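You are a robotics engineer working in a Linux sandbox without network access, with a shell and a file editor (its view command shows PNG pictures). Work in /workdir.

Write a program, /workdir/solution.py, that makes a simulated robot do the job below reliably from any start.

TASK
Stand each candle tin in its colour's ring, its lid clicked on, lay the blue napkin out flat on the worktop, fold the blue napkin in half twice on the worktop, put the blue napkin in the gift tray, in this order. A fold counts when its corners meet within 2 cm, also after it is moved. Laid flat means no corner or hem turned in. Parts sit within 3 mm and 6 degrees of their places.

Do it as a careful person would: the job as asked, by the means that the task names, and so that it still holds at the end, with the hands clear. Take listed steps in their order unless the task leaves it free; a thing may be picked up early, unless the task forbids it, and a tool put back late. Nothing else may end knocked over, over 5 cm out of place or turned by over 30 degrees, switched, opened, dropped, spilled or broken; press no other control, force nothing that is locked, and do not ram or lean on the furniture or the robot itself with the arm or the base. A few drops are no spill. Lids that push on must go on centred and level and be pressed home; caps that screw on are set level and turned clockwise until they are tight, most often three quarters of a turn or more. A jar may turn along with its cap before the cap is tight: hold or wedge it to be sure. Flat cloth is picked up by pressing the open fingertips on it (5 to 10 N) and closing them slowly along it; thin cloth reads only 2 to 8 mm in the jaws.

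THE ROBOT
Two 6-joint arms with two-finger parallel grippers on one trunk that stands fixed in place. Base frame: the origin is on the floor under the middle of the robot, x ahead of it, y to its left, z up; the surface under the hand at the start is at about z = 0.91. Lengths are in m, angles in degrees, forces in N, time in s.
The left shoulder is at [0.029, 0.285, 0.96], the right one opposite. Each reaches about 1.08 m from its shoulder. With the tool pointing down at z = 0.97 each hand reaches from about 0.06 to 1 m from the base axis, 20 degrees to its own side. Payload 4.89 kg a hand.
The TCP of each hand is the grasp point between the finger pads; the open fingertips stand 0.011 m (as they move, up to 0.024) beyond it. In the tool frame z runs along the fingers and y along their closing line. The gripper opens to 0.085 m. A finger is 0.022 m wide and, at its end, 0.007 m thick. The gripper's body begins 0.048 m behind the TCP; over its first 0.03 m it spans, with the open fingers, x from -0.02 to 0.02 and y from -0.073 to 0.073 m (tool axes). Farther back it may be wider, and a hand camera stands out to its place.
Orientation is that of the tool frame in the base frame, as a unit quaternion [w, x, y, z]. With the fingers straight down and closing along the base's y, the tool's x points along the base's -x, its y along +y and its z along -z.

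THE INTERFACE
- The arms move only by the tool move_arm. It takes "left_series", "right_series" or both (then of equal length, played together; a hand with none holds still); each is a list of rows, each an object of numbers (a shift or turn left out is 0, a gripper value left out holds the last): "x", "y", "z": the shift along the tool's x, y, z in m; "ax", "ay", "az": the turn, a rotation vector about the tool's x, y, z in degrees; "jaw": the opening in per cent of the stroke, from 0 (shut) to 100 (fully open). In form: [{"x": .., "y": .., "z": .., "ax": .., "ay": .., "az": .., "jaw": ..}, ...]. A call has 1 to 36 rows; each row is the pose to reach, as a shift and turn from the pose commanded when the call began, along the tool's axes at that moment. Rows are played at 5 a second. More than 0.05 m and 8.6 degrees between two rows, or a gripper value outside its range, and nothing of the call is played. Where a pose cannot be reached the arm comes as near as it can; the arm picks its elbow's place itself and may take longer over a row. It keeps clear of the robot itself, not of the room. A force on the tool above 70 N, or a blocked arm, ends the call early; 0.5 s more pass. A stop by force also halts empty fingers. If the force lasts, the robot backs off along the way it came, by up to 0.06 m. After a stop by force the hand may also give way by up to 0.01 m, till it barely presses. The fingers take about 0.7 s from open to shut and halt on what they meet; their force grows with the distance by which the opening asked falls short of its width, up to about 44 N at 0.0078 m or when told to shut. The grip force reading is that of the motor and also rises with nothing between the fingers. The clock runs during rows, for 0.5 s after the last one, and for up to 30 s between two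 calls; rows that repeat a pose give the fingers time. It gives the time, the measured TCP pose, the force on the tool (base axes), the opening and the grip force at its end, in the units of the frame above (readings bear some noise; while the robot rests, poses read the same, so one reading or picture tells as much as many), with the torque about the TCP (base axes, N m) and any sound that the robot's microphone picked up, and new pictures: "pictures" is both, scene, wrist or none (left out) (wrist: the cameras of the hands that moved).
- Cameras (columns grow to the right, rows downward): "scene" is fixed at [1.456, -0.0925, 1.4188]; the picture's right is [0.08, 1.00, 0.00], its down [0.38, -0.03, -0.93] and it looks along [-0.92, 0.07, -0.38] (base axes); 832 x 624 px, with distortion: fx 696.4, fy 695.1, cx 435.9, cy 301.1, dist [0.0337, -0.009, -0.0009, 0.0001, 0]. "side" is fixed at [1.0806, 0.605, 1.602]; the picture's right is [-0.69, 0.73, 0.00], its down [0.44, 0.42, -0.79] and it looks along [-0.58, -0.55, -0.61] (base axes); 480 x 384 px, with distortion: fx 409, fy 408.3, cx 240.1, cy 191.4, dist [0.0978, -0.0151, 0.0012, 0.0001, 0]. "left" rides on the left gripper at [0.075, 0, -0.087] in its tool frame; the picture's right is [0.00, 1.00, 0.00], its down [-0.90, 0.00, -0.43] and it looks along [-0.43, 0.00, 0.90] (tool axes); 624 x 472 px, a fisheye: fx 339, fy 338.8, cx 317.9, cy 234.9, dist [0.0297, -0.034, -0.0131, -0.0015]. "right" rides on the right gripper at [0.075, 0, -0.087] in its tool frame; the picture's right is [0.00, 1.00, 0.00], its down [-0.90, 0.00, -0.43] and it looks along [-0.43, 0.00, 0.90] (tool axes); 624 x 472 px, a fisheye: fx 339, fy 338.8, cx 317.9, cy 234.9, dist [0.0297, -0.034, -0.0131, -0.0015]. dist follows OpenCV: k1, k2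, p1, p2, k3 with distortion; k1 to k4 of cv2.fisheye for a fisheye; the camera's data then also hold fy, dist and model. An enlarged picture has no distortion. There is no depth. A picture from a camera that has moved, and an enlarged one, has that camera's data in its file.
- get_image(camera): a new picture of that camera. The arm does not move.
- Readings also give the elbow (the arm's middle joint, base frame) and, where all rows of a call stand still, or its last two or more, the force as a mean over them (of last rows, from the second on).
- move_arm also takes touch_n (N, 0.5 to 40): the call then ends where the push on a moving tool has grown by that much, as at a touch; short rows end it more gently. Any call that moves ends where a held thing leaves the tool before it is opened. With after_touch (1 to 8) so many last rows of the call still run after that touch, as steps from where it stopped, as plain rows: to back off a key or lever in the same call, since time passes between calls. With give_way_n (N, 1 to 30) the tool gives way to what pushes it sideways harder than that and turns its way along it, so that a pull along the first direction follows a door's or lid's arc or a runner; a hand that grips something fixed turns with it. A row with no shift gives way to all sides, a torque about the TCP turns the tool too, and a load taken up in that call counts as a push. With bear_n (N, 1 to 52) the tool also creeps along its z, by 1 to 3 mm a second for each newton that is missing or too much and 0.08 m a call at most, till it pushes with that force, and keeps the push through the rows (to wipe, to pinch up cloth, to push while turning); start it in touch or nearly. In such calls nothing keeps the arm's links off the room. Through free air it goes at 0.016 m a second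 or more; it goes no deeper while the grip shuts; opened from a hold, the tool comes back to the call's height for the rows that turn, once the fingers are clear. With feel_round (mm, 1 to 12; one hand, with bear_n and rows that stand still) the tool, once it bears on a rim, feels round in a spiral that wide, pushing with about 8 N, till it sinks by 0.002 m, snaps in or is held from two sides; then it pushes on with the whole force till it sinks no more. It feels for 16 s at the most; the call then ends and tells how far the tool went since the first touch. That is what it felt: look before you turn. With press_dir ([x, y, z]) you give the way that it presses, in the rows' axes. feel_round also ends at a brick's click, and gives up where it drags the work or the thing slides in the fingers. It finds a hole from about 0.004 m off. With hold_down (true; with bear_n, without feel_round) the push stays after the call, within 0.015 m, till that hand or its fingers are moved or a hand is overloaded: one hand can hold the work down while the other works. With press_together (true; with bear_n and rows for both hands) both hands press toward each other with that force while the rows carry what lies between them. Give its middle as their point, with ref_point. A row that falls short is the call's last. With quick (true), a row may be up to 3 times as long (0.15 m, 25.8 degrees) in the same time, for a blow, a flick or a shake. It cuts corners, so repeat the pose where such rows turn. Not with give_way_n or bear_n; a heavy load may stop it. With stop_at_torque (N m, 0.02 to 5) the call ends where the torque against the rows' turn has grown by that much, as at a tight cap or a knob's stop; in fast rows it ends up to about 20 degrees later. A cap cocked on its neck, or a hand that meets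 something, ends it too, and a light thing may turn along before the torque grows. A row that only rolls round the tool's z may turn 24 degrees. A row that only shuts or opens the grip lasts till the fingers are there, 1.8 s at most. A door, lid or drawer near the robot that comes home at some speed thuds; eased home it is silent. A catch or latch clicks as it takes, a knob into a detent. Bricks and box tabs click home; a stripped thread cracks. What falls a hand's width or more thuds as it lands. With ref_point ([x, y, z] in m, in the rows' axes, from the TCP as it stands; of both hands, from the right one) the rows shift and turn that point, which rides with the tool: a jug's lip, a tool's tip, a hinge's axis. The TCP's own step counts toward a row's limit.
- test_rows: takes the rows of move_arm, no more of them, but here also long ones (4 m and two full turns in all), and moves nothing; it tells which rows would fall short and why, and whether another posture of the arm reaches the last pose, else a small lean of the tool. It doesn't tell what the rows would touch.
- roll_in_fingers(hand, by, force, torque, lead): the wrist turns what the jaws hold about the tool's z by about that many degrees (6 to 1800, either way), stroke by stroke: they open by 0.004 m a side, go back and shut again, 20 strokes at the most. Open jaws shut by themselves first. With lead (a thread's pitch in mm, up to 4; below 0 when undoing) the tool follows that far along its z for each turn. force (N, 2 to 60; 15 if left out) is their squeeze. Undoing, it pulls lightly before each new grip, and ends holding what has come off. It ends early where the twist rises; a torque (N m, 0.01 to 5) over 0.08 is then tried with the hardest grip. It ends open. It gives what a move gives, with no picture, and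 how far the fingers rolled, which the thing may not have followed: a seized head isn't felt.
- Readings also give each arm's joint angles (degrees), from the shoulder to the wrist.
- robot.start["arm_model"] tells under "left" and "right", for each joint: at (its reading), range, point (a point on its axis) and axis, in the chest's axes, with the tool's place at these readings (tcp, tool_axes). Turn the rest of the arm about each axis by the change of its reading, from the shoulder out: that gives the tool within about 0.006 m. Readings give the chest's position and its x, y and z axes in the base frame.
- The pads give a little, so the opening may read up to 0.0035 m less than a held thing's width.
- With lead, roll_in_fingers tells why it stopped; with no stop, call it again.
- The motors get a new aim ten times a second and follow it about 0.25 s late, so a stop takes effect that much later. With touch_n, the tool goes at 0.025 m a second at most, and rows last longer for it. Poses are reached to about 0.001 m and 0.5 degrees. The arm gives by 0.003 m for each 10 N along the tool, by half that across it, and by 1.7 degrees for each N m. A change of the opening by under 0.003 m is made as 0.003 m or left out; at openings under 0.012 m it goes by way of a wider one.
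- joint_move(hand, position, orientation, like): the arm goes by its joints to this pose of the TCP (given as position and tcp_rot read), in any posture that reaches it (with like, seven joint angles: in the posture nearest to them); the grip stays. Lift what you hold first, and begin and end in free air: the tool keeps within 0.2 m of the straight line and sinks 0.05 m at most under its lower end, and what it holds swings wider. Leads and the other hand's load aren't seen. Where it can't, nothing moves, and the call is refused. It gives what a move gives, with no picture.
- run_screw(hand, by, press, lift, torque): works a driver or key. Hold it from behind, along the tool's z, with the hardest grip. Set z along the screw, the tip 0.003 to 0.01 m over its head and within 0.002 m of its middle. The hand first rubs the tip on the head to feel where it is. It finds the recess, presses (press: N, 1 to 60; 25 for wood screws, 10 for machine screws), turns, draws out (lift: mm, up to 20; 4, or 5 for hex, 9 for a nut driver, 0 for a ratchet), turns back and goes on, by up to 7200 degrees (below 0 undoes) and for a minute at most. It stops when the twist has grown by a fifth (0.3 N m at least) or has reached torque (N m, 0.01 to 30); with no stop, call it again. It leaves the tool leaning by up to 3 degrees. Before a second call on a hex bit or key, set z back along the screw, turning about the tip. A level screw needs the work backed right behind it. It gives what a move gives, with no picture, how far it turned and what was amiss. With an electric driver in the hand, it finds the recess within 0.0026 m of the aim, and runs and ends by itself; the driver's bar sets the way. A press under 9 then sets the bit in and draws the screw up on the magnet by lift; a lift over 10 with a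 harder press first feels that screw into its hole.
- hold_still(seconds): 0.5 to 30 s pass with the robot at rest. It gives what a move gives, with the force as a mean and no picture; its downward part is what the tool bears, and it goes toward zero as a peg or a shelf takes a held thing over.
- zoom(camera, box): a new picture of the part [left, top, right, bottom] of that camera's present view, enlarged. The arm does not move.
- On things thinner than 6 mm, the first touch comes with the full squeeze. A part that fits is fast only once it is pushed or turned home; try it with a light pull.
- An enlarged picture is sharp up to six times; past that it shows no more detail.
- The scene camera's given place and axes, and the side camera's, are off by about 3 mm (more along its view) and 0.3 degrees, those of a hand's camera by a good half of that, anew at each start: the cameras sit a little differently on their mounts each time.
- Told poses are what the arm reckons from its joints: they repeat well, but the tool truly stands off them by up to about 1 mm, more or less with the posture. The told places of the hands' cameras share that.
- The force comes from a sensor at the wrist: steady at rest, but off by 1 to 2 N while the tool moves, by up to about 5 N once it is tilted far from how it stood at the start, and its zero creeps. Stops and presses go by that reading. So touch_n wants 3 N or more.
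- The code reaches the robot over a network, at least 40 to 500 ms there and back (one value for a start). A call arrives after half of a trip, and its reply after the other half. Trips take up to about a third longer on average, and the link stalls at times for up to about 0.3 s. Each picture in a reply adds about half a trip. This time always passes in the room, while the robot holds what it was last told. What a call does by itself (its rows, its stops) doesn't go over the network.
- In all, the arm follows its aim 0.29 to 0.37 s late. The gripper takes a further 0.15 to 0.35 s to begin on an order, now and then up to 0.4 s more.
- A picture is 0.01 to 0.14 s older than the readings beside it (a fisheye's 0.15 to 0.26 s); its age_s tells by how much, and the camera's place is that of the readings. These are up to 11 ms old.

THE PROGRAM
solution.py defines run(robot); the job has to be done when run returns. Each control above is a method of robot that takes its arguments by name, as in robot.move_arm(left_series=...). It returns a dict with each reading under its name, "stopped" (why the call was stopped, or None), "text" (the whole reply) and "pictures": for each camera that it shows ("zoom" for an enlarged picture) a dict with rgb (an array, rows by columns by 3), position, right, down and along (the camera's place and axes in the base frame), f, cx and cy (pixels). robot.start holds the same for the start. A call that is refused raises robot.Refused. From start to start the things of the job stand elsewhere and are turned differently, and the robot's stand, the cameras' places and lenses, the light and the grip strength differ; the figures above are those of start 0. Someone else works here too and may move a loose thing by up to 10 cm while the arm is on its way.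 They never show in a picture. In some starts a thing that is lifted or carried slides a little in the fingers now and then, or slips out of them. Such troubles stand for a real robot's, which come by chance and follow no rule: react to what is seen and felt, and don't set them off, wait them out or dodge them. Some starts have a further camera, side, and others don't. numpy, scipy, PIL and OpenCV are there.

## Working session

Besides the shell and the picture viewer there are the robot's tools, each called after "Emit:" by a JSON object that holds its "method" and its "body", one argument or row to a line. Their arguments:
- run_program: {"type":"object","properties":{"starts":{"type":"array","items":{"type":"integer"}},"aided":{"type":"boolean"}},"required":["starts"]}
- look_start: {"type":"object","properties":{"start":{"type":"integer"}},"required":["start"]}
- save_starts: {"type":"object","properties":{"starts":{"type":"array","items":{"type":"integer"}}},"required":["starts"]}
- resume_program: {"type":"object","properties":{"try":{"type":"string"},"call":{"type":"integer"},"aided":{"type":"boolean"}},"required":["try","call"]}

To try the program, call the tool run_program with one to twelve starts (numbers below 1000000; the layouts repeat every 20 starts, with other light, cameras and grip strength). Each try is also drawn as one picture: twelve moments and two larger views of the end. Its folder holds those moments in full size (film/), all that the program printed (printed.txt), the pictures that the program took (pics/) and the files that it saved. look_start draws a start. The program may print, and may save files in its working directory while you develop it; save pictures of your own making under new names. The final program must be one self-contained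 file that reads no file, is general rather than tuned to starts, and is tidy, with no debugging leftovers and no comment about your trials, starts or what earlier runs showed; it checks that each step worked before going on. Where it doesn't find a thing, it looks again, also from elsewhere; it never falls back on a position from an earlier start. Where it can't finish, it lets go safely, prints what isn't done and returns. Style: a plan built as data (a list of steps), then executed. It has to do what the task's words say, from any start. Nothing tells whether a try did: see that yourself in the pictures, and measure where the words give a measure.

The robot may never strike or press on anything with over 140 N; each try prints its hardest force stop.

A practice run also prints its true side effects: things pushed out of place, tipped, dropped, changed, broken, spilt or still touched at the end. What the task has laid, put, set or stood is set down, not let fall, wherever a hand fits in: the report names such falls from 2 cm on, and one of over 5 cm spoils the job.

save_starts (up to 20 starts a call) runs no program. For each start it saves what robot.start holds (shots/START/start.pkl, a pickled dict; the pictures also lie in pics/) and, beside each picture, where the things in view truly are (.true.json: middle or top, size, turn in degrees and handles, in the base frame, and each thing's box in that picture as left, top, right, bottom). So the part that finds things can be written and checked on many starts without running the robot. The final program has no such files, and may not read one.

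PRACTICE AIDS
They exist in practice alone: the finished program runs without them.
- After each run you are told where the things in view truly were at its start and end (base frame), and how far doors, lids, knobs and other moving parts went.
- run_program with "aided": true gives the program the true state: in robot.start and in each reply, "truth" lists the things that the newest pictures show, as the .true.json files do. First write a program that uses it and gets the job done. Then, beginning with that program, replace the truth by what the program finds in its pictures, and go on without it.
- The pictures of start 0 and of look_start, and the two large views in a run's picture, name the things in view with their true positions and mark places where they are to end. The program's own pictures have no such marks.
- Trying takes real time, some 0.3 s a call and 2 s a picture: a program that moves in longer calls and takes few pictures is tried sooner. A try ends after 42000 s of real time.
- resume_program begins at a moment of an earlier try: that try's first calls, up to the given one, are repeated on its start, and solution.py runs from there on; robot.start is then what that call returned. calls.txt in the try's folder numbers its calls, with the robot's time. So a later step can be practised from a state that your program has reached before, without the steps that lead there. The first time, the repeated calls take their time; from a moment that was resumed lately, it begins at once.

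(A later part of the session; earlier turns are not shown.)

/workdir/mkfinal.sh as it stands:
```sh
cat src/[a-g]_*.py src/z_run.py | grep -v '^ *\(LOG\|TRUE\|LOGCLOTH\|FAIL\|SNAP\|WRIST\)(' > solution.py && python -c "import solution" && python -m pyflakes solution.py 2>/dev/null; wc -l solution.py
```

Emit:
{"method": "run_program", "body": {
  "starts": [527,547,567,587],
  "aided": true
}}

```text
start 527: the program ran to its end; ended at 147 s after 69 calls; force stops 0; side effects: none; picture: runs/054_start527/film.png
truly, at the start (base frame, m): candle tin middle [0.502, -0.166, 0.927], turned 44.0 degrees; candle tin middle [0.541, -0.283, 0.927], turned 179.0 degrees; candle tin middle [0.683, -0.152, 0.927], turned -151.0 degrees; candle tin middle [0.665, -0.25, 0.927], turned -171.0 degrees; tin lid middle [0.535, -0.359, 0.916], turned -86.0 degrees; tin lid middle [0.51, -0.497, 0.916], turned -85.0 degrees; tin lid middle [0.681, -0.368, 0.916], turned -55.0 degrees; tin lid middle [0.588, -0.487, 0.916], turned -79.0 degrees; blue napkin middle [0.624, 0.022, 0.924], its own corners [[0.65, 0.06, 0.911], [0.703, -0.018, 0.911], [0.595, -0.079, 0.911], [0.525, 0.096, 0.911]], 33% lying open; worktop top [0.85, 0.12, 0.91], turned -90.0 degrees; gift tray top [0.605, 0.364, 0.914], turned -90.0 degrees; gift tray middle [0.605, 0.44, 0.922], turned -90.0 degrees; whelk shell middle [0.76, 0.372, 0.923], turned 64.0 degrees; scallop shell middle [0.776, 0.316, 0.919], turned -134.0 degrees; cockle shell middle [0.76, 0.422, 0.921], turned -74.0 degrees; whelk shell middle [0.835, 0.325, 0.926], turned 69.0 degrees
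truly, at the end (base frame, m): candle tin middle [0.502, -0.166, 0.927], turned 44.0 degrees; candle tin middle [0.541, -0.283, 0.927], turned 179.0 degrees; candle tin middle [0.683, -0.152, 0.927], turned -151.0 degrees; candle tin middle [0.665, -0.25, 0.927], turned -171.0 degrees; tin lid middle [0.535, -0.359, 0.916], turned -86.0 degrees; tin lid middle [0.51, -0.497, 0.916], turned -85.0 degrees; tin lid middle [0.681, -0.368, 0.916], turned -55.0 degrees; tin lid middle [0.588, -0.487, 0.916], turned -79.0 degrees; blue napkin middle [0.594, 0.085, 0.919], its own corners [[0.592, 0.088, 0.911], [0.752, -0.008, 0.911], [0.503, -0.02, 0.927], [0.507, 0.117, 0.91]], 46% lying open; worktop top [0.85, 0.12, 0.91], turned -90.0 degrees; gift tray top [0.605, 0.364, 0.914], turned -90.0 degrees; tea towel middle [0.84, -0.325, 0.913], its own corners [[0.726, -0.492, 0.911], [0.731, -0.49, 0.913], [0.73, -0.483, 0.914], [0.73, -0.479, 0.916]], 27% lying open; top linen drawer unit drawer middle [0.692, -0.255, 0.776], slid to -0.0 (shut 0.0, open 0.475); scallop shell middle [0.776, 0.316, 0.919], turned -134.0 degrees
truly, parts that move: kitchen scale tare button slides from 0 (shut) to 2 (open) mm: -0 at the start, -0 to -0 on the way, -0 at the end; top linen drawer unit drawer slides from 0 (shut) to 475 (open) mm: -0 at the start, -0 to -0 on the way, -0 at the end
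68 trouble with "the napkin laid out flat": it does not lie flat yet
106 trouble with "the napkin laid out flat": it does not lie flat yet
144 trouble with "the napkin laid out flat": it does not lie flat yet
147 NOT DONE: the napkin laid out flat
147 NOT DONE: the napkin folded once
147 NOT DONE: the napkin folded twice
147 NOT DONE: the napkin put in the tray

start 547: the program ran to its end; ended at 302 s after 127 calls; force stops 0; side effects: none; picture: runs/054_start547/film.png
truly, at the start (base frame, m): candle tin middle [0.502, -0.166, 0.927], turned 44.0 degrees; candle tin middle [0.541, -0.283, 0.927], turned 179.0 degrees; candle tin middle [0.683, -0.153, 0.927], turned -151.0 degrees; candle tin middle [0.665, -0.25, 0.927], turned -171.0 degrees; tin lid middle [0.535, -0.359, 0.916], turned -86.0 degrees; tin lid middle [0.51, -0.497, 0.916], turned -85.0 degrees; tin lid middle [0.68, -0.368, 0.916], turned -55.0 degrees; tin lid middle [0.588, -0.487, 0.916], turned -79.0 degrees; blue napkin middle [0.624, 0.022, 0.924], its own corners [[0.65, 0.06, 0.911], [0.703, -0.018, 0.911], [0.595, -0.08, 0.911], [0.525, 0.096, 0.911]], 33% lying open; worktop top [0.85, 0.12, 0.91], turned -90.0 degrees; gift tray top [0.605, 0.364, 0.914], turned -90.0 degrees; gift tray middle [0.605, 0.44, 0.922], turned -90.0 degrees; scallop shell middle [0.776, 0.316, 0.919], turned -134.0 degrees; whelk shell middle [0.761, 0.372, 0.923], turned 64.0 degrees; cockle shell middle [0.76, 0.422, 0.921], turned -74.0 degrees; whelk shell middle [0.835, 0.325, 0.926], turned 69.0 degrees
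truly, at the end (base frame, m): candle tin middle [0.502, -0.166, 0.927], turned 44.0 degrees; candle tin middle [0.541, -0.283, 0.927], turned 179.0 degrees; candle tin middle [0.683, -0.153, 0.927], turned -151.0 degrees; candle tin middle [0.665, -0.25, 0.927], turned -171.0 degrees; tin lid middle [0.535, -0.359, 0.916], turned -86.0 degrees; tin lid middle [0.51, -0.497, 0.916], turned -85.0 degrees; tin lid middle [0.68, -0.368, 0.916], turned -55.0 degrees; tin lid middle [0.588, -0.487, 0.916], turned -79.0 degrees; blue napkin middle [0.601, 0.363, 0.918], its own corners [[0.532, 0.29, 0.916], [0.531, 0.294, 0.92], [0.532, 0.294, 0.919], [0.531, 0.292, 0.916]], 26% lying open; worktop top [0.85, 0.12, 0.91], turned -90.0 degrees; gift tray top [0.605, 0.364, 0.914], turned -90.0 degrees; gift tray middle [0.605, 0.44, 0.922], turned -90.0 degrees; whelk shell middle [0.761, 0.372, 0.923], turned 64.0 degrees; cockle shell middle [0.76, 0.422, 0.921], turned -74.0 degrees; scallop shell middle [0.776, 0.316, 0.919], turned -134.0 degrees; scallop shell middle [0.768, 0.488, 0.92], turned -86.0 degrees
truly, parts that move: kitchen scale tare button slides from 0 (shut) to 2 (open) mm: -0 at the start, -0 to -0 on the way, -0 at the end; top linen drawer unit drawer slides from 0 (shut) to 475 (open) mm: -0 at the start, -0 to -0 on the way, -0 at the end; second linen drawer unit drawer slides from 0 (shut) to 475 (open) mm: 0 at the start, 0 to 0 on the way, 0 at the end
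78 trouble with "the napkin laid out flat": it does not lie flat yet
120 trouble with "the napkin laid out flat": it does not lie flat yet

start 567: the program ran to its end; ended at 146 s after 67 calls; force stops 0; side effects: none; picture: runs/054_start567/film.png
truly, at the start (base frame, m): candle tin middle [0.502, -0.166, 0.927], turned 44.0 degrees; candle tin middle [0.541, -0.283, 0.927], turned 179.0 degrees; candle tin middle [0.683, -0.152, 0.927], turned -151.0 degrees; candle tin middle [0.665, -0.25, 0.927], turned -171.0 degrees; tin lid middle [0.535, -0.359, 0.916], turned -86.0 degrees; tin lid middle [0.51, -0.497, 0.916], turned -85.0 degrees; tin lid middle [0.681, -0.368, 0.916], turned -55.0 degrees; tin lid middle [0.588, -0.487, 0.916], turned -79.0 degrees; blue napkin middle [0.624, 0.022, 0.924], its own corners [[0.65, 0.06, 0.911], [0.703, -0.018, 0.911], [0.595, -0.079, 0.911], [0.525, 0.096, 0.911]], 33% lying open; worktop top [0.85, 0.12, 0.91], turned -90.0 degrees; gift tray top [0.605, 0.364, 0.914], turned -90.0 degrees; gift tray middle [0.605, 0.44, 0.922], turned -90.0 degrees; scallop shell middle [0.776, 0.316, 0.919], turned -134.0 degrees; whelk shell middle [0.76, 0.372, 0.923], turned 64.0 degrees; tea towel middle [0.84, -0.325, 0.913], its own corners [[0.726, -0.492, 0.911], [0.731, -0.49, 0.913], [0.73, -0.483, 0.914], [0.73, -0.479, 0.916]], 27% lying open; top linen drawer unit drawer middle [0.692, -0.255, 0.776], slid to -0.0 (shut 0.0, open 0.475)
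truly, at the end (base frame, m): candle tin middle [0.502, -0.166, 0.927], turned 44.0 degrees; candle tin middle [0.541, -0.283, 0.927], turned 179.0 degrees; candle tin middle [0.683, -0.152, 0.927], turned -151.0 degrees; candle tin middle [0.665, -0.25, 0.927], turned -171.0 degrees; tin lid middle [0.535, -0.359, 0.916], turned -86.0 degrees; tin lid middle [0.51, -0.497, 0.916], turned -85.0 degrees; tin lid middle [0.681, -0.368, 0.916], turned -55.0 degrees; tin lid middle [0.588, -0.487, 0.916], turned -79.0 degrees; blue napkin middle [0.585, 0.065, 0.92], its own corners [[0.562, 0.005, 0.913], [0.487, 0.03, 0.92], [0.726, 0.008, 0.919], [0.65, 0.114, 0.917]], 29% lying open; worktop top [0.85, 0.12, 0.91], turned -90.0 degrees; gift tray top [0.605, 0.364, 0.914], turned -90.0 degrees; scallop shell middle [0.776, 0.316, 0.919], turned -134.0 degrees; whelk shell middle [0.76, 0.372, 0.923], turned 64.0 degrees; whelk shell middle [0.835, 0.325, 0.926], turned 69.0 degrees; gift tray middle [0.605, 0.44, 0.922], turned -90.0 degrees; top linen drawer unit drawer middle [0.692, -0.255, 0.776], slid to -0.0 (shut 0.0, open 0.475)
truly, parts that move: top linen drawer unit drawer slides from 0 (shut) to 475 (open) mm: -0 at the start, -0 to -0 on the way, -0 at the end; kitchen scale tare button slides from 0 (shut) to 2 (open) mm: -0 at the start, -0 to -0 on the way, -0 at the end
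71 trouble with "the napkin laid out flat": it does not lie flat yet
111 trouble with "the napkin laid out flat": it does not lie flat yet
133 trouble with "the napkin laid out flat": stopped in row 3 (right hand): the held thing left the tool
146 NOT DONE: the napkin laid out flat
146 NOT DONE: the napkin folded once
146 NOT DONE: the napkin folded twice
146 NOT DONE: the napkin put in the tray

start 587: the program ran to its end; ended at 278 s after 110 calls; force stops 0; side effects: none; picture: runs/054_start587/film.png
truly, at the start (base frame, m): candle tin middle [0.502, -0.166, 0.927], turned 44.0 degrees; candle tin middle [0.541, -0.283, 0.927], turned 179.0 degrees; candle tin middle [0.683, -0.153, 0.927], turned -151.0 degrees; candle tin middle [0.665, -0.25, 0.927], turned -171.0 degrees; tin lid middle [0.535, -0.359, 0.916], turned -86.0 degrees; tin lid middle [0.51, -0.497, 0.916], turned -85.0 degrees; tin lid middle [0.68, -0.368, 0.916], turned -55.0 degrees; tin lid middle [0.588, -0.487, 0.916], turned -79.0 degrees; blue napkin middle [0.624, 0.022, 0.924], its own corners [[0.65, 0.06, 0.911], [0.703, -0.018, 0.911], [0.595, -0.08, 0.911], [0.525, 0.096, 0.911]], 33% lying open; worktop top [0.85, 0.12, 0.91], turned -90.0 degrees; gift tray top [0.605, 0.364, 0.914], turned -90.0 degrees; gift tray middle [0.605, 0.44, 0.922], turned -90.0 degrees; scallop shell middle [0.776, 0.316, 0.919], turned -134.0 degrees; whelk shell middle [0.761, 0.372, 0.923], turned 64.0 degrees; whelk shell middle [0.835, 0.325, 0.926], turned 69.0 degrees; cockle shell middle [0.76, 0.422, 0.921], turned -74.0 degrees
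truly, at the end (base frame, m): candle tin middle [0.502, -0.166, 0.927], turned 44.0 degrees; candle tin middle [0.541, -0.283, 0.927], turned 179.0 degrees; candle tin middle [0.683, -0.153, 0.927], turned -151.0 degrees; candle tin middle [0.665, -0.25, 0.927], turned -171.0 degrees; tin lid middle [0.535, -0.359, 0.916], turned -86.0 degrees; tin lid middle [0.51, -0.497, 0.916], turned -85.0 degrees; tin lid middle [0.68, -0.368, 0.916], turned -55.0 degrees; tin lid middle [0.588, -0.487, 0.916], turned -79.0 degrees; blue napkin middle [0.601, 0.361, 0.918], its own corners [[0.528, 0.293, 0.918], [0.548, 0.306, 0.918], [0.534, 0.293, 0.921], [0.531, 0.292, 0.916]], 25% lying open; worktop top [0.85, 0.12, 0.91], turned -90.0 degrees; gift tray top [0.605, 0.364, 0.914], turned -90.0 degrees; gift tray middle [0.605, 0.44, 0.922], turned -90.0 degrees; whelk shell middle [0.761, 0.372, 0.923], turned 64.0 degrees; cockle shell middle [0.76, 0.422, 0.921], turned -74.0 degrees; scallop shell middle [0.776, 0.316, 0.919], turned -134.0 degrees; scallop shell middle [0.768, 0.488, 0.92], turned -86.0 degrees
truly, parts that move: kitchen scale tare button slides from 0 (shut) to 2 (open) mm: -0 at the start, -0 to -0 on the way, -0 at the end; top linen drawer unit drawer slides from 0 (shut) to 475 (open) mm: -0 at the start, -0 to -0 on the way, -0 at the end
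83 trouble with "the napkin laid out flat": it does not lie flat yet
```

```bash
cd /workdir && for s in 527 547 567 587; do echo == $s; sed '/done: the napkin laid/q' runs/054_start$s/log.txt | grep "TRUE\|half\|trouble" | tail -n +2 | cut -c1-125; grep TRUE runs/054_start$s/log.txt | tail -1 | sed 's/.* d //'; done
```

```text
== 527
56 half 0.07922600011061089
68   TRUE [[606, 112, 912], [771, 21, 911], [485, -28, 911], [568, 133, 912]] open 0.52 top 0.946 d [ 43 181 185 188 232 290]
68 trouble with "the napkin laid out flat": it does not lie flat yet
72   TRUE [[606, 112, 912], [771, 21, 911], [485, -28, 911], [568, 133, 912]] open 0.52 top 0.946 d [ 43 181 185 188 232 290]
95 half 0.07457583080540496
106   TRUE [[588, 136, 917], [527, -17, 915], [733, 52, 921], [726, 132, 911]] open 0.48 top 0.935 d [ 81 138 165 168 217 249
106 trouble with "the napkin laid out flat": it does not lie flat yet
110   TRUE [[588, 136, 917], [527, -17, 915], [733, 52, 921], [726, 132, 911]] open 0.48 top 0.935 d [ 81 138 165 168 217 249
133 half 0.0794887869681369
144   TRUE [[592, 88, 911], [752, -8, 911], [503, -20, 927], [507, 117, 910]] open 0.46 top 0.946 d [ 90 138 141 187 250 275]
144 trouble with "the napkin laid out flat": it does not lie flat yet
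[ 90 138 141 187 250 275]
== 547
66 half 0.08230864264529397
78   TRUE [[734, 205, 923], [770, -31, 911], [491, -36, 912], [546, 131, 913]] open 0.69 top 0.958 d [176 202 239 276 279 342
78 trouble with "the napkin laid out flat": it does not lie flat yet
81   TRUE [[734, 205, 923], [770, -31, 911], [491, -36, 912], [546, 131, 913]] open 0.69 top 0.958 d [176 202 239 276 279 342
109 half 0.14269327422072908
120   TRUE [[558, 198, 919], [498, -81, 923], [746, 2, 923], [657, 263, 924]] open 0.74 top 0.949 d [119 262 272 276 285 379]
120 trouble with "the napkin laid out flat": it does not lie flat yet
124   TRUE [[558, 198, 919], [498, -81, 923], [746, 2, 923], [657, 263, 924]] open 0.74 top 0.949 d [119 262 272 276 285 379]
145 half 0.12967680995410413
157   TRUE [[717, 192, 911], [697, -101, 911], [451, -81, 866], [448, 204, 878]] open 0.88 top 0.916 d [251 271 285 294 384 3
171   TRUE [[779, 195, 911], [783, -98, 911], [494, -104, 911], [483, 183, 911]] open 0.98 top 0.922 d [287 289 293 296 411 4
[1 2 4 4 5 6]
== 567
60 half 0.07702075557073927
71   TRUE [[700, 166, 916], [769, 10, 911], [484, -28, 911], [576, 154, 911]] open 0.56 top 0.934 d [125 171 204 241 288 290]
71 trouble with "the napkin laid out flat": it does not lie flat yet
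76   TRUE [[700, 166, 916], [769, 10, 911], [484, -28, 911], [576, 154, 911]] open 0.56 top 0.934 d [125 171 204 241 288 290]
99 half 0.04828221642329728
111   TRUE [[652, 111, 921], [488, 0, 922], [766, -11, 918], [748, 110, 916]] open 0.49 top 0.951 d [ 96 122 167 198 278 282]
111 trouble with "the napkin laid out flat": it does not lie flat yet
115   TRUE [[652, 111, 921], [488, 0, 922], [766, -11, 918], [748, 110, 916]] open 0.49 top 0.951 d [ 96 122 167 198 278 282]
133 trouble with "the napkin laid out flat": stopped in row 3 (right hand): the held thing left the tool
[ 96 122 167 198 278 282]
== 587
70 half 0.07632369848010584
83   TRUE [[751, 245, 911], [769, -36, 911], [483, -30, 911], [495, 190, 911]] open 0.81 top 0.934 d [220 262 282 286 355 384
83 trouble with "the napkin laid out flat": it does not lie flat yet
88   TRUE [[751, 245, 911], [769, -36, 911], [483, -30, 911], [495, 190, 911]] open 0.81 top 0.934 d [220 262 282 286 355 384
108 half 0.1291483691372732
120   TRUE [[446, 212, 869], [440, -81, 874], [707, -80, 916], [708, 206, 921]] open 0.87 top 0.921 d [267 270 286 293 394 39
136   TRUE [[486, 214, 917], [488, -80, 922], [777, -81, 913], [778, 206, 921]] open 0.98 top 0.922 d [287 289 292 294 407 41
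[ 4  6  7 19 22 24]
```

```bash
cd /workdir && ./mkfinal.sh && cmp solution.py dev/final_053.py.txt && echo SAME && wc solution.py && python -m py_compile solution.py && grep -nE "open\(|pickle|truth|np\.load|imread|imwrite|LOG|TRUE" solution.py | head -20
```

```text
1506 solution.py
SAME
 1506  9442 74315 solution.py
```

```bash
cd /workdir; ls; wc -l src/*
```

```text
__pycache__
dev
geo.py
grid.py
mk.sh
mkfinal.sh
nap.sh
nap1.sh
pics
pk.py
rows.py
runs
seq.py
sheet.py
shots
solution.py
src
start0
tip.sh
truth.py
v
   62 src/a_head.py
  101 src/b_see.py
  251 src/c_find.py
  212 src/d_arms.py
  145 src/e_bench.py
  264 src/f_tins.py
  445 src/g_napkin.py
   54 src/z_run.py
 1534 total
```

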